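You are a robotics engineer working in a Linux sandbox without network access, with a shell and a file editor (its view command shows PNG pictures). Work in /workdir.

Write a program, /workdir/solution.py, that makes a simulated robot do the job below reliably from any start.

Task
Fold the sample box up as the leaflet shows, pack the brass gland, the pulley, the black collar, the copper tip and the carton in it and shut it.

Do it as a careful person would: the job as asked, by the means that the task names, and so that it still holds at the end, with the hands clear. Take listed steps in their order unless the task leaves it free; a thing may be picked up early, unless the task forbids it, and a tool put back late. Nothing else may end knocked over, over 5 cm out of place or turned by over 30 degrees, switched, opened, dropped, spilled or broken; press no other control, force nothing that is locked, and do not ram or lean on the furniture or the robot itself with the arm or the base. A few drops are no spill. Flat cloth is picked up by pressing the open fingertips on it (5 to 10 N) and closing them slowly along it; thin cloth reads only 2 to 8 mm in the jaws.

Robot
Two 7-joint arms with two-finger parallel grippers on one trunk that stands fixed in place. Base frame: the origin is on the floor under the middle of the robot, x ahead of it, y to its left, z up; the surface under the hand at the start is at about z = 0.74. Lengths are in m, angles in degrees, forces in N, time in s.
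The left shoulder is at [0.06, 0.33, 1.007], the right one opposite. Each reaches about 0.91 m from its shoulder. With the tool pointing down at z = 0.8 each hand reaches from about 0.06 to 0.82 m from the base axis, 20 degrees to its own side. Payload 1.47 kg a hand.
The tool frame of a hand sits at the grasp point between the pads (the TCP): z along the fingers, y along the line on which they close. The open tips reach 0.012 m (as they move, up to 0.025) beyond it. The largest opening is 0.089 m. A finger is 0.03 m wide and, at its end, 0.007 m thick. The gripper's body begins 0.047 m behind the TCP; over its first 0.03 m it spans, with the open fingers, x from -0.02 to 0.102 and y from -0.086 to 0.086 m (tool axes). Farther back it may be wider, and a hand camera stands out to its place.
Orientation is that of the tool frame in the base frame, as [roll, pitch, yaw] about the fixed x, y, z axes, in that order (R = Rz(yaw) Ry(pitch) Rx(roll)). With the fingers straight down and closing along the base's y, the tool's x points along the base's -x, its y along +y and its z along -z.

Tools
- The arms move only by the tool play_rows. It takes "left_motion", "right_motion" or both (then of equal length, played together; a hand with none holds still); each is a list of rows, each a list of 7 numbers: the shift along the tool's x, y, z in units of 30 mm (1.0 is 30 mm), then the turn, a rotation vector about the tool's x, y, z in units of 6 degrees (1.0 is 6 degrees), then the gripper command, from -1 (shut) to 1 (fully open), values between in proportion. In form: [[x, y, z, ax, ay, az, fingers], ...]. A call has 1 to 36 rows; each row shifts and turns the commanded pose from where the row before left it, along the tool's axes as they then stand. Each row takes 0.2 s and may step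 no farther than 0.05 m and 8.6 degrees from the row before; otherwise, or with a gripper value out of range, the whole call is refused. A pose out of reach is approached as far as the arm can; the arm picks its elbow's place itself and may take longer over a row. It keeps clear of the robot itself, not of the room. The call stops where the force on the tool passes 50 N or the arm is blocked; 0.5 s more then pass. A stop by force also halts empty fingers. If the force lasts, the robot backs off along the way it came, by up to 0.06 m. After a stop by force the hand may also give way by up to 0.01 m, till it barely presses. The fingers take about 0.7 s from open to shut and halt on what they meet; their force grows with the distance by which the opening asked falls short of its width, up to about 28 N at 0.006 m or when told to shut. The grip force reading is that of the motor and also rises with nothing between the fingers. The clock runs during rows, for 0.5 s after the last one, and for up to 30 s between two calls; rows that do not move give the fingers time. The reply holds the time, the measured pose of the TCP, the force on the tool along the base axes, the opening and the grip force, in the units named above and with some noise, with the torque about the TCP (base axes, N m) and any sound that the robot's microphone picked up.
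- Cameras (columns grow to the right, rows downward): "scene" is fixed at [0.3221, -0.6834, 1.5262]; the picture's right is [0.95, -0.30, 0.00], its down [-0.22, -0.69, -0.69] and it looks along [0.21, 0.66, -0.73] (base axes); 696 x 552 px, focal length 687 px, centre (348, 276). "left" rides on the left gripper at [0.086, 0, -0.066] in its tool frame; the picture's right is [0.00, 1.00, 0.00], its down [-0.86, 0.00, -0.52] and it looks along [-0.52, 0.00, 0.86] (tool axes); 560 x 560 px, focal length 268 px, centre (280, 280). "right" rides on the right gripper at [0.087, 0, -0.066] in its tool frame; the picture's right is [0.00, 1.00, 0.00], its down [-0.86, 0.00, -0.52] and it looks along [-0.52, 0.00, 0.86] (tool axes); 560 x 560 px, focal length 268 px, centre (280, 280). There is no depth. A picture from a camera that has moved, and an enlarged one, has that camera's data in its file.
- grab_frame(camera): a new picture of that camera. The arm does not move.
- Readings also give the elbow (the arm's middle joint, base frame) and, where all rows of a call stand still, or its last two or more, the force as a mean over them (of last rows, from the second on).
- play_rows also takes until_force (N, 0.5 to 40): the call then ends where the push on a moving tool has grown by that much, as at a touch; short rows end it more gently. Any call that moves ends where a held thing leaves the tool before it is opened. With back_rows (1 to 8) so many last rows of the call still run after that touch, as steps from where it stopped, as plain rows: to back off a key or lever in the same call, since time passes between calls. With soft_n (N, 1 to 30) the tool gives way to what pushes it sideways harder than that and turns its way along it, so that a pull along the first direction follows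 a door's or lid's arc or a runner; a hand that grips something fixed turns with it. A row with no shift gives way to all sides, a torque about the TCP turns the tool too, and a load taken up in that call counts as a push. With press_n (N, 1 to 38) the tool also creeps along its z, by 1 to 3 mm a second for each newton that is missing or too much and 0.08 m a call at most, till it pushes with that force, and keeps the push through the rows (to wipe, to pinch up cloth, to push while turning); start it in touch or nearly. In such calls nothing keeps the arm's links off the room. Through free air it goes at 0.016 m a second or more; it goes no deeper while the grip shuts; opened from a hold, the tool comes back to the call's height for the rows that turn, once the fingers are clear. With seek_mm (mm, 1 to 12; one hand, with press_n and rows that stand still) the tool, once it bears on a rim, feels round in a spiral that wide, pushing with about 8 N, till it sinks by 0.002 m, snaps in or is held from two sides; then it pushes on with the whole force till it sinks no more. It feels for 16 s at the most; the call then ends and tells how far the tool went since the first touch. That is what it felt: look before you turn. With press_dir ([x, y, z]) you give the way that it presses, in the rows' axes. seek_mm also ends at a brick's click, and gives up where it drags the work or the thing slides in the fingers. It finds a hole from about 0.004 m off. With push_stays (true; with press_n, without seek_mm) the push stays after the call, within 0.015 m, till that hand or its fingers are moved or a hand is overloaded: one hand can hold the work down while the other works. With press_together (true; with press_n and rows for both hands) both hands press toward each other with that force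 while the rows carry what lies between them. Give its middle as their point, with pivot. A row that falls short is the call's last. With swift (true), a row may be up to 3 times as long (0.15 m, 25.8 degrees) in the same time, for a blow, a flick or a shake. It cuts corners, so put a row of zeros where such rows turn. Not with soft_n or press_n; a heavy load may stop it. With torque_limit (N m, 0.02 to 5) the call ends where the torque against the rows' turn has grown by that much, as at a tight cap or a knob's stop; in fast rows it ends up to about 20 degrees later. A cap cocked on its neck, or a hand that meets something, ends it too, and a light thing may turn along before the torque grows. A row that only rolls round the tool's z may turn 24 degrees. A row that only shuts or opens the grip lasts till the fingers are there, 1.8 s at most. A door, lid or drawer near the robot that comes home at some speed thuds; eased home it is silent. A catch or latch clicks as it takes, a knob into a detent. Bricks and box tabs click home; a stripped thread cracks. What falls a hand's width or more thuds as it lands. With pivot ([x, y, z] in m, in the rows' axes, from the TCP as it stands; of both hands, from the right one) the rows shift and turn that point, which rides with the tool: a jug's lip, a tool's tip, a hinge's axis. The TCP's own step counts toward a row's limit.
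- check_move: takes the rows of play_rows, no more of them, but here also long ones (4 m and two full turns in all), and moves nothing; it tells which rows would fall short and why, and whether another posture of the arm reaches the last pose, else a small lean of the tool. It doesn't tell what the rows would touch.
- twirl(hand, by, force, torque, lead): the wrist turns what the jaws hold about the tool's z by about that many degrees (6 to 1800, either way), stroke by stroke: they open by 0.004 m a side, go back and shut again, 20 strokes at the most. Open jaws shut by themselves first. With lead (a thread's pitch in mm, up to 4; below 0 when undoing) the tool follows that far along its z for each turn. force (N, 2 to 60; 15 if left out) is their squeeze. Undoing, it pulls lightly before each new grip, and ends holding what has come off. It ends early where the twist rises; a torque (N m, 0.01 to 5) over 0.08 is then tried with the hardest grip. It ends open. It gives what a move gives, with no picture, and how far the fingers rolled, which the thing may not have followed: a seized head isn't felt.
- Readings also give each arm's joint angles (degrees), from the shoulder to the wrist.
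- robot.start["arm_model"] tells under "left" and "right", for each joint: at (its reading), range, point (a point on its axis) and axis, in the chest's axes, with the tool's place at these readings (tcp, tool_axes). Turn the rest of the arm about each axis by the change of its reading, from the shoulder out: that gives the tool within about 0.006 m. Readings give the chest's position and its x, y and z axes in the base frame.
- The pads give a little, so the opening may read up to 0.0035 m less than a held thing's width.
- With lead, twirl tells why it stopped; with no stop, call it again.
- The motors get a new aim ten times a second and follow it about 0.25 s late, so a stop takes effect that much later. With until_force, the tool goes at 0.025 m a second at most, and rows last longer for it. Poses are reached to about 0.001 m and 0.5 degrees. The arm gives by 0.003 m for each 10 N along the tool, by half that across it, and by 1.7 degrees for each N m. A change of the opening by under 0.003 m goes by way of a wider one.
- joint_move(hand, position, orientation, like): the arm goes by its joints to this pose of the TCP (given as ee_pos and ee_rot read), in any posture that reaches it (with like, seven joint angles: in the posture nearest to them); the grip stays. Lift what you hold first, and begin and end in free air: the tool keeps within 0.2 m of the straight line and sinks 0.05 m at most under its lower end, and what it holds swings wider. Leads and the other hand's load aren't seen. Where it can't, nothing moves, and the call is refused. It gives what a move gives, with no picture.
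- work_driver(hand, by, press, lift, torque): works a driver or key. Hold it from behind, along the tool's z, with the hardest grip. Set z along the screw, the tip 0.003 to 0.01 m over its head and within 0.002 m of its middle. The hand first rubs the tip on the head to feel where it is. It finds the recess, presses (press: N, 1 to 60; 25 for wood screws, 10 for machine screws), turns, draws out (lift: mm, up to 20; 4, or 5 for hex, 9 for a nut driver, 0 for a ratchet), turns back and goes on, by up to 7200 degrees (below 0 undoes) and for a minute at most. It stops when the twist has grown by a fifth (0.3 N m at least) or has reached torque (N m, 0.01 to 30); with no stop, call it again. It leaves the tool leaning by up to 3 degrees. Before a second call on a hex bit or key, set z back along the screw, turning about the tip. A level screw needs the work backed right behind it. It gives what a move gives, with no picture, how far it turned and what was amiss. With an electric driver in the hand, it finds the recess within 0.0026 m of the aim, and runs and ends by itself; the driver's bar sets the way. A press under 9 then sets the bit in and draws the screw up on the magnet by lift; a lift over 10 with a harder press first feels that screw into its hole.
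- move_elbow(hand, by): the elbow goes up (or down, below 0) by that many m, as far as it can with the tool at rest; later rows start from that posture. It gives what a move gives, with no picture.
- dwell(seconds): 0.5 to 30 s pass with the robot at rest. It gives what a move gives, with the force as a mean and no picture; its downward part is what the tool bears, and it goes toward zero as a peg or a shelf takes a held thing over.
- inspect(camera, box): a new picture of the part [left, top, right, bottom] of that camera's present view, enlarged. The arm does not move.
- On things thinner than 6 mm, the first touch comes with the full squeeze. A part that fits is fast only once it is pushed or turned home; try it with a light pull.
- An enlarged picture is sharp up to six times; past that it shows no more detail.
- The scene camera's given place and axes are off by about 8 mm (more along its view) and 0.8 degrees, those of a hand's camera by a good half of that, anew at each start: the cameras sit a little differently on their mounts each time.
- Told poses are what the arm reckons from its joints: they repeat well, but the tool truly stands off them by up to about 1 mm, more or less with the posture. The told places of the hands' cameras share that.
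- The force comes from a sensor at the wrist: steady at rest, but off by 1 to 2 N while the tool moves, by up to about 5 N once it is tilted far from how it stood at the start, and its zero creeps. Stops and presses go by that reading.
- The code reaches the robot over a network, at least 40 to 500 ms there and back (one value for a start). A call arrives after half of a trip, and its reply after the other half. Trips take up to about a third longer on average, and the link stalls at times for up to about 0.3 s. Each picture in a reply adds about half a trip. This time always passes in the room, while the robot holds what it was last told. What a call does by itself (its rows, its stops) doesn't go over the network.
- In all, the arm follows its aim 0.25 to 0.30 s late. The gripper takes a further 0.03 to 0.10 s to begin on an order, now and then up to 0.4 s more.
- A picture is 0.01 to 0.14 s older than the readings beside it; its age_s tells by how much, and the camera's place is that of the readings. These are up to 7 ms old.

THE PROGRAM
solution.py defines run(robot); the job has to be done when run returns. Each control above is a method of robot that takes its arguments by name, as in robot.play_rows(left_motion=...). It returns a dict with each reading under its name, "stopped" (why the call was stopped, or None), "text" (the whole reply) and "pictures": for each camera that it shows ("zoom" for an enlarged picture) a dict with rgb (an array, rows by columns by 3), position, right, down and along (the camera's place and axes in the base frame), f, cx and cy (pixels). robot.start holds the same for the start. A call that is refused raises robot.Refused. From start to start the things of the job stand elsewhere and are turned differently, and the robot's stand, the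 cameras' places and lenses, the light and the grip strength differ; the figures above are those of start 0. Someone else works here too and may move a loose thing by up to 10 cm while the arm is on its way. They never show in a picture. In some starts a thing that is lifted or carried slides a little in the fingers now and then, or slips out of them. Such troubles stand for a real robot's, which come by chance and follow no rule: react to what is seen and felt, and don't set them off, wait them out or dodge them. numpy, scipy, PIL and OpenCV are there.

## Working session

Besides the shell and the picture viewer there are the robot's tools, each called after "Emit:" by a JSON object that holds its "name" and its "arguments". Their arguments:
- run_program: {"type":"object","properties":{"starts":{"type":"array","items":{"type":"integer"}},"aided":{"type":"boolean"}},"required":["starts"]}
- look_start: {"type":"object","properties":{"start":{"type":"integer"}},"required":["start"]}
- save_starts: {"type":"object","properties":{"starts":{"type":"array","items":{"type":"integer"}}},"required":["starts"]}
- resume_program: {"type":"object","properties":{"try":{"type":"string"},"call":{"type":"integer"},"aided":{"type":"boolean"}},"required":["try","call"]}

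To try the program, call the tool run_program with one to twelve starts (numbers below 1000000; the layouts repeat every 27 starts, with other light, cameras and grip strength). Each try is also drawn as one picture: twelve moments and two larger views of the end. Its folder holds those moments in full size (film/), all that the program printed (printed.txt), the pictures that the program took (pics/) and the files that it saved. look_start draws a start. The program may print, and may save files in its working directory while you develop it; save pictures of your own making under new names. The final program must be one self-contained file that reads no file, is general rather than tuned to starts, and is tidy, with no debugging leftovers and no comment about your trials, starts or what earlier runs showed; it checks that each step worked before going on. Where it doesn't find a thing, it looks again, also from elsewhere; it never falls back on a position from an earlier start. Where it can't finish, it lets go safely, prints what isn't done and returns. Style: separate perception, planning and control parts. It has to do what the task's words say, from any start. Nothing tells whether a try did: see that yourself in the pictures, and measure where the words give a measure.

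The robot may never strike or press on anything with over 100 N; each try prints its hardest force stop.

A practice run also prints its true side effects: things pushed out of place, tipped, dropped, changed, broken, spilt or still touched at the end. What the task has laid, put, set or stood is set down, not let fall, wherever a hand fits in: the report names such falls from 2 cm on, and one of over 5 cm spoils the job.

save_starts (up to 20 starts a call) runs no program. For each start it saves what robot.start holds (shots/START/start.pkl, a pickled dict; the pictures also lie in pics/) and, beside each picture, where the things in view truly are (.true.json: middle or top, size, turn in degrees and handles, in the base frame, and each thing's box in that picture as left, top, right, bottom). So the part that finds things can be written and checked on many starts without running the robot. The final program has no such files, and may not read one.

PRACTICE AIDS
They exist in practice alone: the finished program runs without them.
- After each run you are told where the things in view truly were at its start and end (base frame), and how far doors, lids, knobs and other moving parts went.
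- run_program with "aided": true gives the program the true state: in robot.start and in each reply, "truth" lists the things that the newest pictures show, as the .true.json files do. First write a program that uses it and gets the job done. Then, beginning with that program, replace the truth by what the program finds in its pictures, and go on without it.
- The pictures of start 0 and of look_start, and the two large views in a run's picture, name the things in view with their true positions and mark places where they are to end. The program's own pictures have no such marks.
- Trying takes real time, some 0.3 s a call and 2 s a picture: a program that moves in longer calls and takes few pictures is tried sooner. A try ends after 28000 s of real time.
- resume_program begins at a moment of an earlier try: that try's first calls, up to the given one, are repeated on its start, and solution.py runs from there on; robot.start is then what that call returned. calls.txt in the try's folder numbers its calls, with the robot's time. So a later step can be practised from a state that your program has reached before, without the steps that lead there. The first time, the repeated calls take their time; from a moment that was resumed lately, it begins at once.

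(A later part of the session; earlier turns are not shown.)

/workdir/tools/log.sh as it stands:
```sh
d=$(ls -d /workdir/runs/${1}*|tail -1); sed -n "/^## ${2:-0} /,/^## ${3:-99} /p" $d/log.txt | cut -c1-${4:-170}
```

```bash
cd /workdir; cat src/1_base.py src/2_models.py src/5_control.py
```

```text
"""Folds a mailer box from its flat blank, packs five parts in it and shuts it.

Lengths are in mm, angles in degrees, forces in N. The box frame has its origin on the table under the
middle of the box's floor: u points to the lid, v to the left, w up.
"""
import itertools
import re
from collections import namedtuple
from contextlib import contextmanager
from functools import partial

import cv2
import numpy as np
from scipy.optimize import least_squares
from scipy.spatial.transform import Rotation

# ======================================================================================================
# Geometry
# ======================================================================================================

TABLE_Z = 740.0
HANDS = ("left", "right")
SIGN = {"left": 1, "right": -1}
OTHER = {"left": "right", "right": "left"}
U, V, W = np.eye(3)
DOWN = np.diag([-1.0, 1.0, -1.0])


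class Trouble(Exception):
    """A step did not work."""


def vec(*values):
    return np.array(values, float)


def sin(angle):
    return np.sin(np.radians(angle))


def cos(angle):
    return np.cos(np.radians(angle))


def wrap(angle, period=360):
    return (angle + period / 2) % period - period / 2


def turn(axis, angle):
    return Rotation.from_rotvec(np.radians(angle) * np.asarray(axis) / np.linalg.norm(axis)).as_matrix()


def heading(direction):
    return np.degrees(np.arctan2(direction[1], direction[0]))


class Place(namedtuple("Place", "x y yaw")):
    """A frame that lies on the table."""

    @property
    def axes(self):
        c, s = cos(self.yaw), sin(self.yaw)
        return np.array([[c, -s, 0], [s, c, 0], [0, 0, 1]])

    @property
    def xy(self):
        return vec(self.x, self.y)

    def to_base(self, points):
        return np.asarray(points, float) @ self.axes.T + (self.x, self.y, TABLE_Z)

    def to_local(self, points):
        return (np.asarray(points, float) - (self.x, self.y, TABLE_Z)) @ self.axes


ROOM = Place(0.0, 0.0, 0.0)


def prism(outline, low, high):
    return np.array([(x, y, z) for z in (low, high) for x, y in outline], float)


def rectangle(x0, x1, y0, y1):
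    return [(x0, y0), (x1, y0), (x1, y1), (x0, y1)]


def disc(diameter, corners=24):
    return [(diameter / 2 * cos(a), diameter / 2 * sin(a)) for a in np.arange(corners) * 360 / corners]


# ======================================================================================================
# Models of the box, the parts and the gripper: each is a list of convex solids
# ======================================================================================================

CARD = 3.0
Panel = namedtuple("Panel", "parent hinge outward outlines")


def box_panels():
    """The blank, panel by panel: the panel it hangs on, a point of the crease, the way it extends."""
    panels = {
        "floor": Panel(None, None, None, [rectangle(-69.1, 69.2, -86.6, 86.6)]),
        "front wall": Panel("floor", -69.1 * U, -U, [rectangle(-114, -69.1, -87.7, 87.7)]),
        "wall top": Panel("front wall", -114 * U, -U, [rectangle(-120.8, -114, -85, 85)]),
        "inner wall": Panel("wall top", -120.8 * U, -U, [
            [(-120.8, -83.6), (-120.8, 83.6), (-163.2, 80.6), (-163.2, -80.6)],
            rectangle(-166.2, -160, 32, 63), rectangle(-166.2, -160, -63, -32)]),
        "back wall": Panel("floor", 69.2 * U, U, [rectangle(69.2, 114.3, -86.2, 86.2)]),
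        "lid": Panel("back wall", 114.3 * U, U, [rectangle(114.3, 242.6, -82.5, 82.5)]),
        "flap": Panel("lid", 242.6 * U, U, [[(242.6, -77), (242.6, 77), (278.1, 65.3), (278.1, -65.3)]]),
    }
    for side, s in SIGN.items():
        def mirrored(outline):
            return [[(u, s * v) for u, v in outline]]
        panels[side + " side"] = Panel("floor", s * 86.6 * V, s * V, mirrored(rectangle(-66.1, 66.1, 86.6, 131.2)))
        panels[side + " front ear"] = Panel(side + " side", -65.6 * U, -U, mirrored(
            [(-65.6, 89.5), (-123.8, 89.5), (-123.8, 119), (-104.3, 129), (-65.6, 129)]))
        panels[side + " back ear"] = Panel(side + " side", 65.7 * U, U, mirrored(
            [(65.7, 89.5), (118, 89.5), (118, 119), (98.3, 129), (65.7, 129)]))
        panels[side + " wing"] = Panel("lid", s * 81.6 * V, s * V, mirrored(
            [(120.3, 81.6), (121.6, 88.5), (126.7, 96.2), (134.8, 103.5), (146, 110.7), (160.7, 118.5),
             (220.7, 118.5), (234.5, 81.6)]))
    return panels


PANELS = box_panels()


def box_solids(folds):
    """The solids of each panel in the box frame, with the creases at the given angles."""
    frames, solids = {}, {}
    for name, panel in PANELS.items():
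        axes, shift = frames.get(panel.parent, (np.eye(3), np.zeros(3)))
        if folds.get(name):
            hinge, bend = panel.hinge + CARD / 2 * W, turn(np.cross(panel.outward, W), folds[name])
            axes, shift = axes @ bend, shift + axes @ (hinge - bend @ hinge)
        frames[name] = axes, shift
        solids[name] = [prism(outline, 0, CARD) @ axes.T + shift for outline in panel.outlines]
    return solids


def joined(solids):
    return [solid for group in solids.values() for solid in group]


# face: height of the face that shows its outline from above. stub, bore: diameters of what stands on it and of
# the hole in it. width: between the jaws, along the part's own y.
# period: the turn after which it looks the same. tint: log red/green, log blue/green, range of log brightness.
Part = namedtuple("Part", "outline face stub bore width height period tint")
PARTS = {
    "pulley": Part(disc(48), 20, 0, 8, 48, 20, 0, (0.0, 0.0, 0.1, 0.9)),
    "carton": Part(rectangle(-29, 29, -18, 18), 22, 0, 0, 36, 22, 180, (-0.28, 0.36, -0.7, -0.1)),
    "black collar": Part(disc(38), 18, 0, 22, 38, 18, 0, (0.0, 0.0, -1.3, -0.2)),
    "brass gland": Part(disc(37, 6), 12, 24, 0, 32, 26, 60, (0.22, -0.72, -0.6, 0.5)),
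    "copper tip": Part(disc(28), 20, 12, 0, 28, 30, 0, (0.55, -0.46, -0.8, 0.3)),
}


def part_solids(name, place, floor=0.0):
    part = PARTS[name]
    solids = [prism(part.outline, floor, floor + part.face)]
    if part.stub:
        solids.append(prism(disc(part.stub), floor, floor + part.height))
    return [place.to_base(solid) for solid in solids]


def fingertip_reach(gap):
    """How far the fingertips stand beyond the TCP: the fingers swing on 55 mm links."""
    return np.sqrt(55 ** 2 - (gap / 2 - 9) ** 2) - 29.9


def gripper_solids(gap):
    """The fingers, their links and the gripper's body in the tool frame."""
    def block(xs, ys, zs):
        return np.array(list(itertools.product(xs, ys, zs)), float)
    tip, half = fingertip_reach(gap), gap / 2
    solids = [block((-38, 38), (-50, 50), (-47, -100))]
    for s in (-1, 1):
        knuckle = block((-14, 14), (s * (half + 4), s * (half + 44)), (tip - 58, tip - 70))
        solids.append(np.vstack([block((-15, 15), (s * half, s * (half + 6)), (tip, tip - 42)),
                                 block((-11, 11), (s * half, s * (half + 13)), (tip - 9,)), knuckle]))
        solids.append(np.vstack([knuckle, block((-14, 14), (s * 14, s * 48), (-78, -98))]))
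    return solids


# ======================================================================================================
# Control
# ======================================================================================================

MAX_ROWS = 36
MAX_TURN = 8.0
GIVE = 0.55
UPRIGHT_ARM_JOINTS = [4, -3, 0, 98, 0, 85, 0]


class Slipped(Trouble):
    """A part left the fingers."""


class OutOfReach(Trouble):
    """An arm has come to the end of its reach or of a joint."""


class Arms:
    """Turns poses in the base frame into rows, and keeps track of where each hand has been told to be."""

    def __init__(self, robot):
        self.robot, self.reply = robot, robot.start
        self.aim = {hand: self.measured(hand) for hand in HANDS}
        self.force_zero = {hand: np.zeros(3) for hand in HANDS}
        self.carrying = None
        self.clicks = 0

    def measured(self, hand):
        return Pose(1000 * vec(*self.reply[hand + "_ee_pos"]),
                    Rotation.from_euler("xyz", self.reply[hand + "_ee_rot"], degrees=True).as_matrix(),
                    min(1000 * self.reply[hand + "_finger_gap"], 89))

    def force(self, hand):
        return vec(*self.reply[hand + "_ft_force"]) - self.force_zero[hand]

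    def picture(self, hand):
        return self.robot.grab_frame(camera=hand)["pictures"][hand]

    def steps(self, hand, poses, stride, free):
        """Cuts the way through the poses into rows. In free air the hand turns the way its wrist allows."""
        last, way = self.aim[hand], []
        joint = SIGN[hand] * self.reply[hand + "_joint angles"][6]
        twisted = joint + wrap(twist(hand, last) - joint)
        for pose in poses:
            (lean, side), (next_lean, next_side) = lean_and_heading(last.axes), lean_and_heading(pose.axes)
            roll = wrap(next_side - side)
            twisted += roll - wrap(heading(wrist_offset(hand, pose)) - heading(wrist_offset(hand, last)))
            if free and abs(twisted) > 180:
                roll, twisted = roll - 360 * np.sign(twisted), wrap(twisted)
            bend = np.linalg.norm(next_lean - lean)
            count = int(max(np.linalg.norm(pose.tcp - last.tcp) / stride, (abs(roll) + bend) / MAX_TURN)) + 1
            for t in np.arange(1, count + 1) / count:
                tilt = Rotation.from_rotvec(np.radians(lean + t * (next_lean - lean))).as_matrix()
                way.append(Pose(last.tcp + t * (pose.tcp - last.tcp), tilt @ tool_axes(bearing(side + t * roll)),
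                                last.gap + t * (pose.gap - last.gap)))
            last = pose
        gap = self.aim[hand].gap
        for index, pose in enumerate(way):
            gap = pose.gap if abs(pose.gap - gap) > 3.05 or pose.gap == 0 else gap
            way[index] = pose._replace(gap=gap)
        return way

    def rows(self, hand, way):
        rows = []
        for last, pose in zip([self.aim[hand]] + way, way):
            rotation = Rotation.from_matrix(last.axes.T @ pose.axes).as_rotvec(degrees=True)
            rows.append([*((pose.tcp - last.tcp) @ last.axes / 30), *(rotation / 6), min(pose.gap / 44.5 - 1, 1)])
        return np.array(rows).tolist()

    def play(self, paths, stride=40, free=False, **options):
        """Moves the hands through their poses. Tells whether a touch that was asked for ended the move."""
        ways = {hand: self.steps(hand, poses, stride, free) for hand, poses in paths.items()}
        length = max(map(len, ways.values())) + free
        ways = {hand: way + way[-1:] * (length - len(way)) for hand, way in ways.items()}
        done = 0
        while done < length:
            batch = {hand: way[done:done + MAX_ROWS] for hand, way in ways.items()}
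            try:
                self.reply = self.robot.play_rows(
                    **{hand + "_motion": self.rows(hand, way) for hand, way in batch.items()}, **options)
            except self.robot.Refused as refusal:
                raise Trouble(f"a move was refused: {refusal}") from refusal
            self.clicks += sum(heard.count("click") for heard in re.findall("heard:.*", self.reply["text"]))
            stop = self.reply["stopped"]
            if not stop:
                self.check_reach({hand: way[-1] for hand, way in batch.items()})
                for hand, way in batch.items():
                    self.arrive(hand, way[-1], free and done + MAX_ROWS >= length, options)
                done += MAX_ROWS
                continue
            row = int((re.findall(r"row (\d+)", stop) or [1])[0])
            touched = "as much as was asked" in stop
            for hand, way in batch.items():
                self.halt(hand, way[:row], touched)
            if touched:
                return True
            if "held thing left" not in stop:
                raise Trouble(stop)
            if self.carrying:
                raise Slipped(f"the {self.carrying} left the fingers")
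            return self.play({hand: way[done + row - 1:] for hand, way in ways.items()}, stride, free, **options)
        return False

    def check_reach(self, targets):
        short = re.search(r"(left|right) hand out of reach", self.reply["text"])
        if short and any(np.linalg.norm(self.measured(hand).tcp - target.tcp) > 5 for hand, target in targets.items()):
            self.aim.update({hand: self.measured(hand)._replace(gap=target.gap) for hand, target in targets.items()})
            raise OutOfReach(f"the {short[1]} hand does not reach a pose")

    def arrive(self, hand, target, free, options):
        """Corrects the reckoning of the told pose by the measured one, where that can be done."""
        measured, force = self.measured(hand), self.force(hand)
        miss = measured.tcp - target.tcp
        self.aim[hand] = target
        if "press_n" in options:
            direction = target.axes @ options["press_dir"]
            self.aim[hand] = shifted(target, direction * (direction @ (miss - GIVE * force)))
        elif free:
            self.force_zero[hand] = self.force_zero[hand] + force
            error = Rotation.from_matrix(target.axes.T @ measured.axes).as_rotvec()
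            trust = 1 if np.linalg.norm(miss) > 1.2 else 0.3
            self.aim[hand] = Pose(target.tcp + trust * miss,
                                  target.axes @ Rotation.from_rotvec(0.3 * error).as_matrix(), target.gap)
        elif np.linalg.norm(miss - GIVE * force) > 2 + 0.4 * np.linalg.norm(force):
            self.aim[hand] = shifted(target, miss - GIVE * force)

    def halt(self, hand, way, on_line):
        """After a stop the told pose is the measured one or, after a touch, the nearest one on the way."""
        measured, nearest = self.measured(hand), []
        for last, pose in zip([self.aim[hand]] + way, way):
            leg = pose.tcp - last.tcp
            nearest.append(shifted(pose, -leg * np.clip((pose.tcp - measured.tcp) @ leg / max(leg @ leg, 1e-9), 0, 1)))
        self.aim[hand] = (min(nearest, key=lambda pose: np.linalg.norm(pose.tcp - measured.tcp)) if on_line
                          else measured._replace(gap=way[-1].gap))

    def travel(self, frame, **paths):
        """Moves one hand or both through free air."""
        self.play({hand: [placed(frame, pose) for pose in poses] for hand, poses in paths.items()}, 45, True)

    def is_wound(self, hand):
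        """Whether the shoulder's joints have wound up against each other, which costs reach."""
        return abs(self.reply[hand + "_joint angles"][2]) > 50

    def unwind(self, hand):
        """With the upper arm upright, these joints can turn back while the tool stays nearly at rest."""
        self.travel(ROOM, **{hand: [raised(Hand(self, hand, ROOM).aim, 200), upright_arm_pose(hand)]})
        self.reply = self.robot.move_elbow(hand=hand, by=0.3)
        self.reply = self.robot.joint_move(hand=hand, position=self.reply[hand + "_ee_pos"],
                                           orientation=self.reply[hand + "_ee_rot"], like=UPRIGHT_ARM_JOINTS)
        self.aim[hand] = self.measured(hand)._replace(gap=self.aim[hand].gap)


class Hand:
    """One hand, with poses and directions given in a frame on the table."""

    def __init__(self, arms, name, frame):
        self.arms, self.name, self.frame = arms, name, frame

    @property
    def aim(self):
        return seen_from(self.frame, self.arms.aim[self.name])

    @property
    def pose(self):
        return seen_from(self.frame, self.arms.measured(self.name))

    @property
    def force(self):
        return self.arms.force(self.name) @ self.frame.axes

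    def travel(self, *poses):
        self.arms.travel(self.frame, **{self.name: poses})

    def move(self, *poses, stride=40, **options):
        return self.arms.play({self.name: [placed(self.frame, pose) for pose in poses]}, stride, **options)

    def feel(self, shift, force):
        """Moves slowly, at most that far, and tells whether it touched something."""
        return self.move(shifted(self.aim, shift), stride=4, until_force=force)

    def press(self, direction, force, poses=None, **options):
        direction = (direction / np.linalg.norm(direction)) @ self.aim.axes
        self.move(*(poses or [self.aim] * 6), press_n=force, press_dir=direction.tolist(), **options)

    def grip(self, gap):
        self.move(*[self.aim._replace(gap=gap)] * 2)
        return self.pose.gap

    def squeeze(self):
        """Shuts the fingers and keeps on till what they hold has stopped giving way."""
        gap, last = self.grip(0), np.inf
        while last - gap > 0.3:
            gap, last = self.grip(0), gap
        return gap

    def rise(self, height):
        """Goes straight up or, where the arm cannot, up and a little toward the shoulder."""
        try:
            self.travel(raised(self.aim, max(height, tip_of(self.aim)[2])))
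        except OutOfReach:
            inward = bearing(heading(self.frame.to_local(shoulder(self.name)) - self.aim.tcp))
            self.travel(raised(shifted(self.aim, 70 * inward), height))

    @contextmanager
    def holding_down(self, pose, force, brace=0 * U, height=CARD):
        """Presses the card on the table, braced toward a side. The press is slanted toward the shoulder,
        because the arm gives away from it under the load."""
        self.travel(raised(pose, 85), pose)
        outward = bearing(heading(wrist_offset(self.name, self.arms.aim[self.name])) - self.frame.yaw)
        direction = -W - 0.55 * outward + 0.2 * brace
        self.press(direction, force / np.linalg.norm(direction), [self.aim] * 8, push_stays=True)
        if not height - 5 < tip_of(self.pose)[2] < tip_of(pose)[2] or self.force[2] < force / 2:
            raise Trouble("the card is not held down")
        yield
        self.move(shifted(pose, -5 * direction), stride=10)
        self.rise(85)

    def pinch(self, pose, opening, thickness):
        """Comes along the fingers, shuts them, and checks that they hold that much card."""
        self.travel(shifted(pose, -60 * pose.axes[:, 2], opening))
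        self.move(pose._replace(gap=opening), stride=20)
        self.shut_on(thickness)

    def shut_on(self, thickness):
        gap = self.grip(0)
        if not thickness - 1.6 < gap < thickness + 2.5:
            raise Trouble(f"the fingers hold {gap:.1f} mm instead of {thickness:.0f} mm of card")

    def unpinch(self, opening=30, distance=60):
        self.grip(opening)
        self.travel(shifted(self.aim, -distance * self.aim.axes[:, 2]))

    def lift_edge(self, crease, camera, angle):
        """Presses a pad on a panel's free edge and lifts it by friction. Gives the crease where it was felt."""
        start = edge_pose(crease, camera, angle)
        self.travel(raised(start, 80), raised(start, 36))
        if not self.feel(-39 * W, 2) or tip_of(self.pose, crease.outward)[2] > 2.5:
            raise Trouble("the fingertip does not find the table beside the card")
        self.move(shifted(self.aim, -0.5 * W))
        if not self.feel(-16 * crease.outward, 5):
            raise Trouble("the fingertip does not find the card's edge")
        self.press(-crease.outward, 13)
        felt = (tip_of(self.pose, crease.outward) - crease.hinge) @ crease.outward - crease.length * cos(angle)
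        crease = crease._replace(hinge=crease.hinge + np.clip(felt + 1, -6, 6) * crease.outward)

        def edge(a):
            return crease.length * (crease.outward * cos(a) + W * sin(a))
        for low, high in itertools.pairwise(np.linspace(angle, 60, 5)):
            arc = [shifted(self.aim, edge(a) - edge(low)) for a in np.linspace(low, high, 5)[1:]]
            self.press(-edge((low + high) / 2), 13, arc)
            if np.linalg.norm(tip_of(self.pose, crease.outward) - crease.hinge) < crease.length - 9:
                raise Trouble("the card's edge slid off the pad")
        self.travel(shifted(self.aim, 38 * crease.outward))
        return crease

    def fold_over(self, crease, camera, angle, limit, force):
        """Folds a panel from `angle` on past upright, so that it springs back to about upright."""
        if angle < 22:
            crease, angle = self.lift_edge(crease, camera, angle), 28
        else:
            self.travel(raised(shifted(pad_push(crease, camera, angle), 14 * crease.outward), 80))
        self.move(shifted(pad_push(crease, camera, angle), 8 * crease.outward))
        self.move(*[pad_push(crease, camera, a) for a in np.append(np.arange(angle, limit, 8), limit)])
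        if force:
            self.press(-crease.outward * sin(limit) + W * cos(limit), force)
        self.move(*[pad_push(crease, camera, a, 26) for a in np.linspace(limit - 10, 0.42 * limit, 7)])
        self.rise(80)
```

```bash
cd /workdir; cat src/3_perception.py; cat dev/x6.py; cat dev/shim.py; cat tools/build.py
```

```text
# ======================================================================================================
# Perception
# ======================================================================================================

CELL = 3.0
Table = namedtuple("Table", "near far right left obstacles")


class Grid:
    """A raster of the table's plane: rows along x, columns along y."""

    def __init__(self, x0, x1, y0, y1, cell=CELL):
        self.origin, self.cell = vec(x0, y0), cell
        self.x, self.y = np.meshgrid(np.arange(x0, x1, cell), np.arange(y0, y1, cell), indexing="ij")

    @classmethod
    def around(cls, xy, radius, cell=CELL):
        radius = cell * round(radius / cell)
        return cls(xy[0] - radius, xy[0] + radius + cell / 2, xy[1] - radius, xy[1] + radius + cell / 2, cell)

    def points(self, height):
        return np.stack([self.x, self.y, np.full(self.x.shape, TABLE_Z + height)], -1)

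    def fill(self, outlines):
        return filled(self.x.shape, [((np.asarray(o)[:, :2] - self.origin) / self.cell)[:, ::-1] for o in outlines])


def filled(shape, point_sets):
    """A mask of the convex hulls of sets of (column, row) points."""
    mask = np.zeros(shape, np.uint8)
    for points in point_sets:
        hull = cv2.convexHull(np.round(np.clip(points, -4000, 4000) * 16).astype(np.int32))
        cv2.fillConvexPoly(mask, hull, 1, shift=4)
    return mask


def grown(mask, radius):
    return cv2.dilate(mask.astype(np.uint8), cv2.getStructuringElement(cv2.MORPH_ELLIPSE, (2 * radius + 1,) * 2)) > 0


def sample(image, pixels):
    pixels = np.nan_to_num(pixels, nan=-9).astype(np.float32)
    return cv2.remap(image.astype(np.float32), pixels[..., 0], pixels[..., 1], cv2.INTER_LINEAR)


class Eye:
    """What is learnt about one hand's camera: the error of its mount, and how it renders table and card."""

    def __init__(self):
        self.mount = np.zeros(6)
        self.table = self.card = None

    def learn_colours(self, views):
        grid = Grid(450, 800, -450, 450, 8)
        tints = np.vstack([view.on_plane(view.tint, grid, 0)[view.on_plane(view.clear, grid, 0) > 0.99]
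                           for view in views])
        self.table = np.median(tints[tints[:, 0] < np.median(tints[:, 0]) + 0.1], axis=0)
        self.card = self.table + (0.49, -0.27, 0.03)
        for radius in (0.2, 0.1):
            alike = np.linalg.norm((tints - self.card)[:, :2], axis=1) < radius
            if alike.sum() > 50:
                self.card = np.median(tints[alike], axis=0)


class View:
    """One picture of a hand's camera. `screens` are solids that hide the scene: the grippers."""

    def __init__(self, picture, eye, screens):
        self.eye, self.focal = eye, picture["f"]
        self.centre = vec(picture["cx"], picture["cy"]) - 0.5
        self.position = np.array(picture["position"]) * 1000
        self.axes = np.array([picture["right"], picture["down"], picture["along"]])
        light = np.log(cv2.GaussianBlur(picture["rgb"].astype(np.float32), (0, 0), 0.8) + 4)
        self.tint = np.dstack([light[..., 0] - light[..., 1], light[..., 2] - light[..., 1], light[..., 1]])
        self.shape = self.tint.shape[:2]
        self.clear = ~grown(self.silhouette(screens), 12)

    def project(self, points, mount=None):
        mount = self.eye.mount if mount is None else mount
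        local = ((points - self.position) @ self.axes.T - mount[:3]) @ Rotation.from_rotvec(
            np.radians(mount[3:])).as_matrix()
        depth = np.where(local[..., 2:] > 10, local[..., 2:], np.nan)
        return self.centre + self.focal * local[..., :2] / depth

    def silhouette(self, solids):
        corners = [self.project(solid) for solid in solids]
        corners = [c[~np.isnan(c[:, 0])] for c in corners]
        return filled(self.shape, [c for c in corners if len(c) > 2])

    def on_plane(self, image, grid, height):
        return sample(image, self.project(grid.points(height)))

    def distance(self, tint):
        return np.linalg.norm(self.tint[..., :2] - tint[:2], axis=-1)

    def is_table(self):
        return (self.distance(self.eye.table) < 0.14) & (self.tint[..., 2] > self.eye.table[2] - 1.0) & self.clear

    def card_score(self):
        """1 on card, -1 on the table, 0 on anything else."""
        axis = (self.eye.card - self.eye.table)[:2]
        offset = self.tint[..., :2] - (self.eye.card + self.eye.table)[:2] / 2
        along = offset @ axis * 2 / (axis @ axis)
        across = np.abs(offset @ vec(-axis[1], axis[0])) / np.linalg.norm(axis)
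        return np.clip(along, -1, 1) * ((across < 0.15) & (np.abs(along) < 2.2) & self.clear)

    def thing_score(self, ground):
        """-1 on what has the ground's tint, 1 on anything else."""
        dark = ground[2] - self.tint[..., 2]
        return np.clip(np.maximum((self.distance(ground) - 0.18) / 0.1, (dark - 0.85) / 0.25), -1, 1) * self.clear

    def part_score(self, name):
        """1 where no known colour is nearer than that part's, down to 0 where one is clearly nearer."""
        grey = self.eye.table + (0.3, 0.03, 0)
        tints = [part.tint for part in PARTS.values()]
        tints += [(*(ground - grey)[:2], -1.3, 0.2) for ground in (self.eye.table, self.eye.card)]
        red, blue, light = np.moveaxis(self.tint - grey, -1, 0)
        misses = np.array([(red - r) ** 2 + (blue - b) ** 2 + 0.1 * (light - np.clip(light, low, high)) ** 2
                           for r, b, low, high in tints])
        return np.clip(1 - (misses[list(PARTS).index(name)] - misses.min(0)) / 0.04, 0, 1) * self.clear


def outline_edges(view, solids, score, search):
    """Walks round the solids' silhouette and finds where `score` steps from 1 to -1 across it.

    Gives, for each point found: the two corners it lies between and how far along, the outward normal, and
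    the pixel of the step; also the share of the points looked at for which a step was found."""
    covered = view.silhouette(solids)
    rows, first = [], 0
    for solid in solids:
        corners = view.project(solid)
        if not np.isnan(corners).any():
            hull = cv2.convexHull(corners.astype(np.float32), returnPoints=False)[:, 0]
            for a, b in zip(hull, np.roll(hull, -1)):
                side = corners[b] - corners[a]
                length = np.linalg.norm(side)
                if 1.5 < length < 3000:
                    normal = vec(side[1], -side[0]) / length
                    normal *= np.sign(normal @ (corners[a] - corners.mean(0)))
                    count = int(length / 5) + 1
                    rows += [(first + a, first + b, (k + 0.5) / count, *normal) for k in range(count)]
        first += len(solid)
    if not rows:
        return np.zeros((0, 7)), 0.0
    rows = np.array(rows)
    pixels = view.project(edge_points(solids, rows))
    steps = np.arange(-search - 3, search + 3.1, 0.5)
    lines = pixels[:, None] + steps[None, :, None] * rows[:, None, 3:5]
    profile = sample(score, lines)
    outer = sample(covered, lines)[:, (steps > 1.6) & (steps < 5)].max(1) < 0.5
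    outer &= (np.abs(profile) > 0.3).mean(1) > 0.7
    means = cv2.blur(profile, (5, 1))
    inside, outside = means[:, 2:-10], means[:, 10:-2]
    steps = steps[6:-6]
    best = np.argmax(np.minimum(inside, 0.7) - np.maximum(outside, -0.7) - 0.3 * np.abs(profile[:, 6:-6])
                     - 0.1 * np.abs(steps) / search, axis=1)
    index = np.arange(len(rows))
    found = outer & (inside[index, best] > 0.35) & (outside[index, best] < -0.35)
    before, here, after = (profile[index, best + 6 + k] for k in (-1, 0, 1))
    shift = steps[best] + np.clip(here / np.maximum(before - after, 0.1), -0.7, 0.7)
    edges = np.column_stack([rows, pixels + shift[:, None] * rows[:, 3:5]])
    return edges[found], found.sum() / max(outer.sum(), 1)


def edge_points(solids, edges):
    corners, along = np.vstack(solids), edges[:, 2:3]
    return corners[edges[:, 0].astype(int)] * (1 - along) + corners[edges[:, 1].astype(int)] * along


Fit = namedtuple("Fit", "values count agreement error")


def fit_outline(views, scores, model, start, spread, searches):
    """Adjusts a model's values until its silhouette lies on the edges in the views.

    model(values) gives the solids and, for each view, its camera's mount."""
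    start = values = np.array(start, float)
    for search in searches:
        solids, mounts = model(values)
        for view, mount in zip(views, mounts):
            view.eye.mount = mount
        edges, shares = zip(*[outline_edges(view, solids, score, search) for view, score in zip(views, scores)])

        def misses(trial):
            solids, mounts = model(trial)
            return np.concatenate([((view.project(edge_points(solids, e), mount) - e[:, 5:7]) * e[:, 3:5]).sum(1)
                                   for view, e, mount in zip(views, edges, mounts)] + [(trial - start) / spread])
        values = least_squares(misses, values, loss="cauchy", f_scale=max(0.7, search / 4), max_nfev=12).x
    errors = np.abs(misses(values)[:-len(start)])
    counts = [len(e) for e in edges]
    if not len(errors):
        return Fit(values, 0, 0.0, np.inf)
    return Fit(values, len(errors), np.mean(errors < 1.5) * np.average(shares, weights=counts), errors.mean())


def best_match(grid, image, template_of, yaws, allowed=True):
    """The allowed place at which a turned template, centred on its middle cell, correlates best with the image."""
    best = (-np.inf, None)
    for yaw in yaws:
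        response = allowed * cv2.filter2D(image.astype(np.float32), -1, template_of(yaw).astype(np.float32),
                                          borderType=cv2.BORDER_REPLICATE)
        cell = np.unravel_index(np.argmax(response), response.shape)
        if response[cell] > best[0]:
            best = response[cell], Place(grid.x[cell], grid.y[cell], yaw)
    return best


def fused(views, images, grid, height):
    """The mean of the views' images on a level plane."""
    seen = sum(view.on_plane(view.clear, grid, height) for view in views)
    return sum(view.on_plane(image, grid, height) for view, image in zip(views, images)) / np.maximum(seen, 1)


def search_box(views, folds, yaws=range(0, 360, 3)):
    """The box's rough place anywhere on the table, by its outline from above; None if nothing matches."""
    grid, stamp = Grid(60, 1100, -700, 700, 5), Grid.around((0, 0), 320, 5)
    solids = joined(box_solids(folds))
    card = fused(views, [view.card_score() for view in views], grid, CARD)

    def template(yaw):
        inside = stamp.fill([Place(0, 0, yaw).to_base(solid) for solid in solids]) > 0
        return (2.0 * inside - grown(inside, 3)) / inside.sum()
    score, place = best_match(grid, card, template, yaws)
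    return place if score > 0.4 else None


def fit_box(views, place, folds, loose=(), searches=(16, 8, 4, 3)):
    """Refines the box's place and the angles of the `loose` creases."""
    mounts = [view.eye.mount for view in views]

    def model(values):
        solids = joined(box_solids({**folds, **dict(zip(loose, values[3:]))}))
        return [Place(*values[:3]).to_base(solid) for solid in solids], mounts
    fit = fit_outline(views, [view.card_score() for view in views], model, [*place, *(folds[n] for n in loose)],
                      [6, 6, 3] + [6] * len(loose), searches)
    return Place(*fit.values[:3]), dict(zip(loose, fit.values[3:])), fit


def measure_fold(views, place, folds, name):
    """The angle of one crease at which the box covers most card and least table; in doubt, the expected one."""
    scores = [view.card_score() for view in views]

    def merit(angle):
        solids = [place.to_base(solid) for solid in joined(box_solids({**folds, name: angle}))]
        return (sum(score[view.silhouette(solids) > 0].sum() for view, score in zip(views, scores))
                - 2 * abs(angle - folds.get(name, 0)))
    return max(range(0, 109, 4), key=merit)


def calibrate(views, place, doubt):
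    """Finds the flat blank's place together with the errors of the cameras' mounts."""
    eyes = list(dict.fromkeys(view.eye for view in views))
    solids = joined(box_solids({}))

    def model(values):
        mounts = dict(zip(eyes, values[3:].reshape(-1, 6)))
        return [Place(*values[:3]).to_base(solid) for solid in solids], [mounts[view.eye] for view in views]
    fit = fit_outline(views, [view.card_score() for view in views], model,
                      np.concatenate([place] + [eye.mount for eye in eyes]),
                      [20, 20, 10] + ([doubt] * 3 + [doubt / 8] * 3) * len(eyes), (16, 10, 5, 3, 3))
    for eye, mount in zip(eyes, fit.values[3:].reshape(-1, 6)):
        eye.mount = mount
    return Place(*fit.values[:3]), fit


def find_table(views, blank):
    """The table's rims, and the outlines of large things that stand on it."""
    grid = Grid(100, 1200, -800, 800, 4)
    votes = [view.on_plane(view.is_table(), grid, 0) > 0.5 for view in views]
    seen = sum(view.on_plane(view.clear, grid, 0) > 0.99 for view in views)
    _, labels, stats, _ = cv2.connectedComponentsWithStats(
        cv2.morphologyEx((sum(votes) > 0.4 * seen).astype(np.uint8), cv2.MORPH_OPEN, np.ones((5, 5))))
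    top = np.isin(labels, 1 + np.flatnonzero(stats[1:, cv2.CC_STAT_AREA] > 1000))
    if top.sum() < 10000:
        return None
    columns, rows = top.sum(0) > 20, top.sum(1) > 20
    near = np.percentile(np.where(top, grid.x, np.inf).min(0)[columns], 35)
    far = np.percentile(np.where(top, grid.x, -np.inf).max(0)[columns], 75)
    right = np.percentile(np.where(top, grid.y, np.inf).min(1)[rows], 20)
    left = np.percentile(np.where(top, grid.y, -np.inf).max(1)[rows], 80)
    hidden = (seen > 0) & (sum(votes) == 0) & ~grown(grid.fill(map(blank.to_base, joined(box_solids({})))), 2)
    hidden &= (grid.x > near + 20) & (grid.x < far - 30) & (grid.y > right + 20) & (grid.y < left - 20)
    cores = cv2.morphologyEx(hidden.astype(np.uint8), cv2.MORPH_OPEN, np.ones((19, 19)))
    count, labels = cv2.connectedComponents(cores)
    obstacles = []
    for k in range(1, count):
        whole = hidden & grown(labels == k, 8)
        obstacles.append(cv2.convexHull(np.float32([grid.x[whole], grid.y[whole]]).T)[:, 0].astype(float))
    return Table(near, far, right, left, obstacles)


def search_part(views, name, grid, table, others):
    """A part's rough place on the table, by its colour and size; None if it isn't there."""
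    part = PARTS[name]
    stamp = Grid.around((0, 0), 48, grid.cell)
    colour = fused(views, [view.part_score(name) for view in views], grid, part.face) * ~grown(grid.fill(others), 1)
    allowed = (grid.x > table.near) & (grid.x < table.far - 60) & (grid.y > table.right + 40) & (grid.y < table.left - 40)
    allowed &= ~grown(grid.fill(table.obstacles), 3)

    def template(yaw):
        inside = stamp.fill([Place(0, 0, yaw).to_base(prism(part.outline, 0, 0))]) > 0
        ring = grown(inside, round(12 / grid.cell)) & ~inside
        inside &= np.hypot(stamp.x, stamp.y) >= part.bore / 2
        return inside / inside.sum() - ring / ring.sum()
    score, place = best_match(grid, colour, template, np.arange(0, part.period or 1, 7.5), allowed)
    return place if score > 0.45 else None


def fit_part(view, name, place, floor=0.0):
    """Refines a part's place in a view from nearly above it."""
    score, period = view.thing_score(view.eye.card if floor else view.eye.table), PARTS[name].period
    fits = [fit_outline([view], [score], lambda values: (part_solids(name, Place(*values), floor), [view.eye.mount]),
                        place._replace(yaw=place.yaw + turned), [8, 8, 15 if period else 0.01], (8, 4, 3))
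            for turned in ((0, -20, 20) if period else (0,))]
    fit = max(fits, key=lambda fit: fit.agreement - 0.2 * fit.error)
    return Place(*fit.values), fit


def experiment(job):
    sc=job.scene; a=job.arms; job.unwind()
    job.spread(); fr=sc.box
    grips={'left':tipping_grip('left',0)}
    job.stand_by(**grips)
    for H in job.hands()[:1]: H.pinch(grips[H.name],30,CARD)
    for seg in ([15,30],[45,60],[75,90],[70,40],[20,0]):
        a.play({h:[placed(fr,tipping_grip(h,x)) for x in seg] for h in grips},8)
    for H in job.hands()[:1]: H.unpinch()
    job.station=job.station._replace(watch_u=110)
    sc.folds['back wall']=31; sc.springy.add('back wall')
    for inward in (True,False):
        job.spread(); sc.locate_box(sc.views_from(sc.box,lambda h:watch_pose(h,110,inward)),['back wall'])
    L('## see-saw')
    H=job.hands()[1]; p=holder_pose('right',190)
    job.stand_by(right=p); H.travel(raised(lid_press(p,42),150),lid_press(p,42))
    for x in (30,20,10,0): H.move(lid_press(p,x),stride=10)
    snap(job,'s0',(90,0,30),420)
    for x in (10,20,30,42): H.move(lid_press(p,x),stride=10)
    a.robot.dwell(seconds=3); H.rise(150)
    snap(job,'s1',(90,0,30),420)


# ---- dev shim ----
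import pickle, os, sys, time, traceback
np.set_printoptions(precision=1,suppress=True,linewidth=220)
_M={}; exec(open('/workdir/dev/model.py').read(),_M) if False else exec(MODEL_SRC,_M)
_log=open('log.txt','w',buffering=1)
def L(*a): print(*a,file=_log)
_print=print
def print(*a,**k):
    _print(*a,**k)
    if 'file' not in k: _print('PRINT',*a,file=_log)
    if sys.exc_info()[0] and not isinstance(sys.exc_info()[1],Trouble): L(traceback.format_exc())
class Spy:
    def __init__(s,r,n): s.r=r; s.n=n; s.start=r.start; s.Refused=r.Refused; s.T={}; s.job=None; s.ways={}; s.seen={}; s.pressing=False; s.see(r.start); s.shown={}
    def see(s,o):
        if o.get('truth'):
            s.T={k:t for k,t in s.T.items() if k=='sample box'}
            for t in o['truth']:
                s.T[t['name']]=t; n=t['name']
                if n in PARTS or n=='sample box':
                    c=np.array(t['centre'])*1000; old=s.seen.get(n); s.seen[n]=c
                    if old is not None and np.linalg.norm(c-old)>15 and not (s.job and (s.job.arms.carrying==n or n=='sample box' and s.pressing)): L('   MOVED',n,c-old,'tilt',t['tilt'])
    def true_box(s):
        T=s.T; b=T.get('sample box')
        if not b: return None
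        yaw=b['yaw']+90
        for n1,n2,k in(('left side','right side',-90),('back wall','front wall',0)):
            if 'sample box '+n1 in T and 'sample box '+n2 in T:
                d=np.array(T['sample box '+n1]['pivot'])-T['sample box '+n2]['pivot']; y=heading(d)+k
                if abs(wrap(y-yaw))<1.2: yaw=yaw+wrap(y-yaw)/2
        return Place(b['centre'][0]*1000,b['centre'][1]*1000,yaw)
    def state(s):
        tb=s.true_box(); sc=s.job.scene; out=''
        if tb and sc.box:
            sh=lambda n:''.join(w[0] for w in n[11:].split())
            now={sh(n):round(t['now']) for n,t in s.T.items() if 'now' in t}
            out=' '.join(f'{k}={v}' for k,v in now.items() if abs(v-s.shown.get(k,0))>=2); s.shown.update({k:v for k,v in now.items() if abs(v-s.shown.get(k,0))>=2})
            d=sc.box.to_local(tb.to_base(np.zeros(3))); b=s.T['sample box']
            out+=f" box({d[0]:.0f},{d[1]:.0f};{wrap(tb.yaw-sc.box.yaw):.1f}"+(f" tilt{b['tilt']}" if b['tilt'] else '')+')'
        return out
    def joints(s,h,o):
        J=np.array(o[h+'_joint angles']); old=s.shown.get(h,J*0)
        if abs(J[2]-old[2])<30 and not(np.abs(J[[0,2,4,6]]).max()>170 and np.abs(J-old).max()>20): return ''
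        s.shown[h]=J; return ' J'+str([round(x) for x in J]).replace(' ','')
    def __getattr__(s,name):
        f=getattr(s.r,name)
        def call(**kw):
            s.n+=1; s.pressing='press_n' in kw or name=='play_rows' and 0<s.job.arms.reply['right_finger_gap']<.02 and s.job.arms.reply['right_gripper_force']>10; o=f(**kw); s.see(o)
            if name=='play_rows':
                a=s.job.arms; fr=s.job.scene.box if s.job.station else ROOM; hs=[h for h in HANDS if h+'_motion' in kw]
                W_={h:s.ways[h] if h in hs else [a.measured(h)] for h in HANDS}; n=max(map(len,W_.values()))
                cl=min(_M['clearance'](*[W_[h][min(k,len(W_[h])-1)] for h in HANDS]) for k in range(n))
                a.reply=o; parts=[]
                for h in hs:
                    H=Hand(a,h,fr); F=H.force
                    parts.append(f"{h[0].upper()}({','.join('%.0f'%x for x in tip_of(H.pose))})g{H.pose.gap:.1f}"+(f" F({','.join('%.0f'%x for x in F)})" if np.linalg.norm(F)>1.5 else '')+s.joints(h,o))
                extra=[l[:150] for l in o['text'].split('\n') if not re.match(r'(left|right)(_| joints allow)|chest|time_s|stop',l)]
                st=o['stopped'] or ''; st='touch' if 'as much' in st else 'LEFT-TOOL' if 'held thing' in st else st[:90]
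                held=''
                if a.carrying in s.T:
                    t=s.T[a.carrying]; P=a.measured(hs[0]); held=f"held{(np.array(t['centre'])*1000-tip_of(P))@P.axes} t{t['tilt']}"
                L(s.n,'%.0fs'%o['time_s'],*parts,st,'P%d'%kw['press_n'] if 'press_n' in kw else '',s.state(),held,*extra,f'!!CLEAR {cl:.0f}' if cl<8 else '')
            elif name in('move_elbow','joint_move'): L(s.n,'%.0fs'%o['time_s'],name,kw['hand'],o[kw['hand']+'_joint angles'],o['stopped'] or '')
            return o
        return call
def _spy_methods():
    rows=Arms.rows
    def rows2(self,hand,way): self.robot.ways[hand]=way; return rows(self,hand,way)
    Arms.rows=rows2
    fb=Scene.fit
    def fit2(self,views,rough,creases):
        ok=fb(self,views,rough,creases); f=_last['fit']; sp=self.arms.robot
        L('   FIT',ok,f'n{f.count} a{f.agreement:.2f}',vec(*self.box),{k:round(v) for k,v in self.folds.items() if k in self.springy},sp.state()); return ok
    Scene.fit=fit2
    sp_=Scene.spot
    def spot2(self,name,views,near=None):
        ok=sp_(self,name,views,near); sp=self.arms.robot; p=self.parts.get(name); f=_last['fit']; t=sp.T.get(name)
        L('   SPOT',name,ok,ok and vec(*p),f'n{f.count} a{f.agreement:.2f}',*( ['err',vec(p.x-t['centre'][0]*1000,p.y-t['centre'][1]*1000,wrap(p.yaw-t['yaw']-30*('gland' in name),PARTS[name].period or .001)),'tilt',t['tilt']] if t and ok else [])); return ok
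    Scene.spot=spot2
_last={}
_fo=fit_outline
def fit_outline(*a,**k): _last['fit']=_fo(*a,**k); return _last['fit']
_fp=fit_part
def fit_part(*a,**k): r=_fp(*a,**k); _last['fit']=r[1]; return r
_cal=calibrate
def calibrate(views,place,doubt):
    p,f=_cal(views,place,doubt); L('   CAL',vec(*p),f'n{f.count} a{f.agreement:.2f}',np.round(f.values[3:],2).tolist()); return p,f
_spy_methods()
def _dump(job,k):
    sc=job.scene; a=job.arms
    plain=lambda x:{n:tuple(v) for n,v in x.items()}
    st=dict(k=k,n=a.robot.n,aim=plain(a.aim),zero=a.force_zero,eyes={h:vars(e) for h,e in sc.eyes.items()},table=sc.table and tuple(sc.table),box=sc.box and tuple(sc.box),folds=sc.folds,parts=plain(sc.parts),springy=sc.springy,
        stations=job.stations and [(tuple(s.place),*s[1:]) for s in job.stations],station=job.station and (tuple(job.station.place),*job.station[1:]),
        extra={n:v for n,v in vars(job).items() if n not in('arms','scene','stations','station')})
    pickle.dump(st,open(f'state{k}.pkl','wb'))
def _load(job,st):
    sc=job.scene; a=job.arms
    a.aim={h:Pose(*v) for h,v in st['aim'].items()}; a.force_zero=st['zero']
    for h in HANDS: vars(sc.eyes[h]).update(st['eyes'][h])
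    sc.table=st['table'] and Table(*st['table']); sc.box=st['box'] and Place(*st['box']); sc.folds=st['folds']; sc.parts={n:Place(*v) for n,v in st['parts'].items()}; sc.springy=st['springy']
    S=lambda s:Station(Place(*s[0]),*s[1:])
    job.stations=st['stations'] and [S(s) for s in st['stations']]; job.station=st['station'] and S(st['station']); vars(job).update(st['extra'])
def run(robot):
    st=pickle.loads(STATE) if STATE else None
    if 'left_ee_pos' not in robot.start: robot.start=robot.dwell(seconds=0.5); st['n']+=1
    spy=Spy(robot,st['n'] if st else 0); job=spy.job=Job(spy); k0=0
    if st: _load(job,st); k0=st['k']
    if 'experiment' in globals(): return experiment(job)
    steps=job.steps()
    for k in range(k0,min(len(steps),STOP)):
        _dump(job,k); L(f'## {k} {steps[k][0]} (resume at call {spy.n})')
        try: ok=job.carry_out(*steps[k])
        except Exception: L(traceback.format_exc()); raise
        if k==0 and ok: L('   table',vec(*job.scene.table[:4]),'stations',[vec(*s.place) for s in job.stations],'obst',[(o.min(0),o.max(0)) for o in job.scene.table.obstacles])
        if not ok: print('FAILED at',k,steps[k][0]); break
    else: _dump(job,k+1); L(f'## {k+1} end (resume at call {spy.n})'); print('reached',k+1)
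    if STOP>len(steps): job.leave()
def snap(job,name,pt=(0,0,30),size=260,cam='scene'):
    from PIL import Image
    r=job.arms.robot; p=r.grab_frame(camera=cam)['pictures'][cam] if cam!='scene' or 'scene' not in _last else _last['scene']; _last[cam]=p
    q=(job.scene.box.to_base(pt)/1000-p['position'])@np.array([p['right'],p['down'],p['along']]).T; c=vec(p['cx'],p['cy'])+p['f']*q[:2]/q[2]; h=p['f']*size/2000/q[2]
    z=r.inspect(camera=cam,box=[int(np.clip(x,0,550 if cam!="scene" or i%2 else 690)) for i,x in enumerate((c[0]-h,c[1]-h,c[0]+h,c[1]+h))])['pictures']['zoom']; Image.fromarray(z['rgb']).save(name+'.png')
def resync(job,n,hands=HANDS):
    a=job.arms; a.robot.n=n
    for h in hands: a.aim[h]=a.measured(h)
"""build.py final | build.py [stop=N] [from=RUN:STEP] [tries=N] [x=experiment.py]"""
import sys,glob,pickle,os
os.chdir('/workdir')
src=''.join(open(f).read() for f in sorted(glob.glob('src/*.py')))
if sys.argv[1:]!=['final']:
    o=dict(a.split('=') for a in sys.argv[1:]); state=None
    if 'from' in o:
        r,k=o['from'].split(':'); d=glob.glob(f'runs/{r}*')[0]; state=open(f'{d}/state{k}.pkl','rb').read(); print('resume',os.path.basename(d),'call',pickle.loads(state)['n'])
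    src+=f"\nMODEL_SRC={open('dev/model.py').read()!r}\nSTATE={state!r}\nSTOP={o.get('stop',99)}\nTRIES={o.get('tries','TRIES')}\n"+open('dev/shim.py').read()
    if 'x' in o: src+=open(o['x']).read()
open('solution.py','w').write(src); compile(src,'solution.py','exec')
```

```bash
cd /workdir; ls pics | head -50; ls runs | tail -12; sh tools/log.sh 085 0 999 200 | tail -50
```

```text
074_start13
075_start13
076_start13
077_start13
078_start13
079_start13
080_start13
081_start13
082_start13
083_start13
084_start13
085_start13
```

View /tmp/a.png

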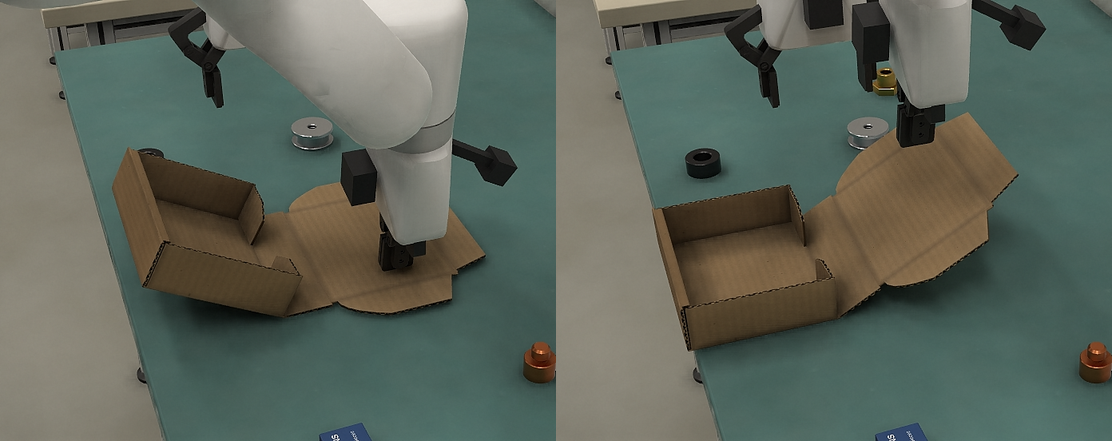

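```bash
cd /workdir; ls pics runs/085_start13 runs/085_start13/* | head -40; find . -iname "*leaf*" | head; ls /tmp/*.png | head -50
```

```text
runs/085_start13/calls.txt
runs/085_start13/film.png
runs/085_start13/log.txt
runs/085_start13/printed.txt
runs/085_start13/s0.png
runs/085_start13/s1.png
runs/085_start13/solution.py

pics:

runs/085_start13:
calls.txt
film
film.png
log.txt
pics
printed.txt
s0.png
s1.png
solution.py

runs/085_start13/film:
00_541s.png
01_541s.png
02_571s.png
03_571s.png
04_571s.png
05_603s.png
06_603s.png
07_607s.png
08_607s.png
09_607s.png
10_620s.png
11_620s.png

runs/085_start13/pics:
307_right.json
307_right.png
327_left.json
327_left.png
/tmp/a.png
/tmp/b.png
/tmp/g1.png
/tmp/m.png
/tmp/ov.png
```

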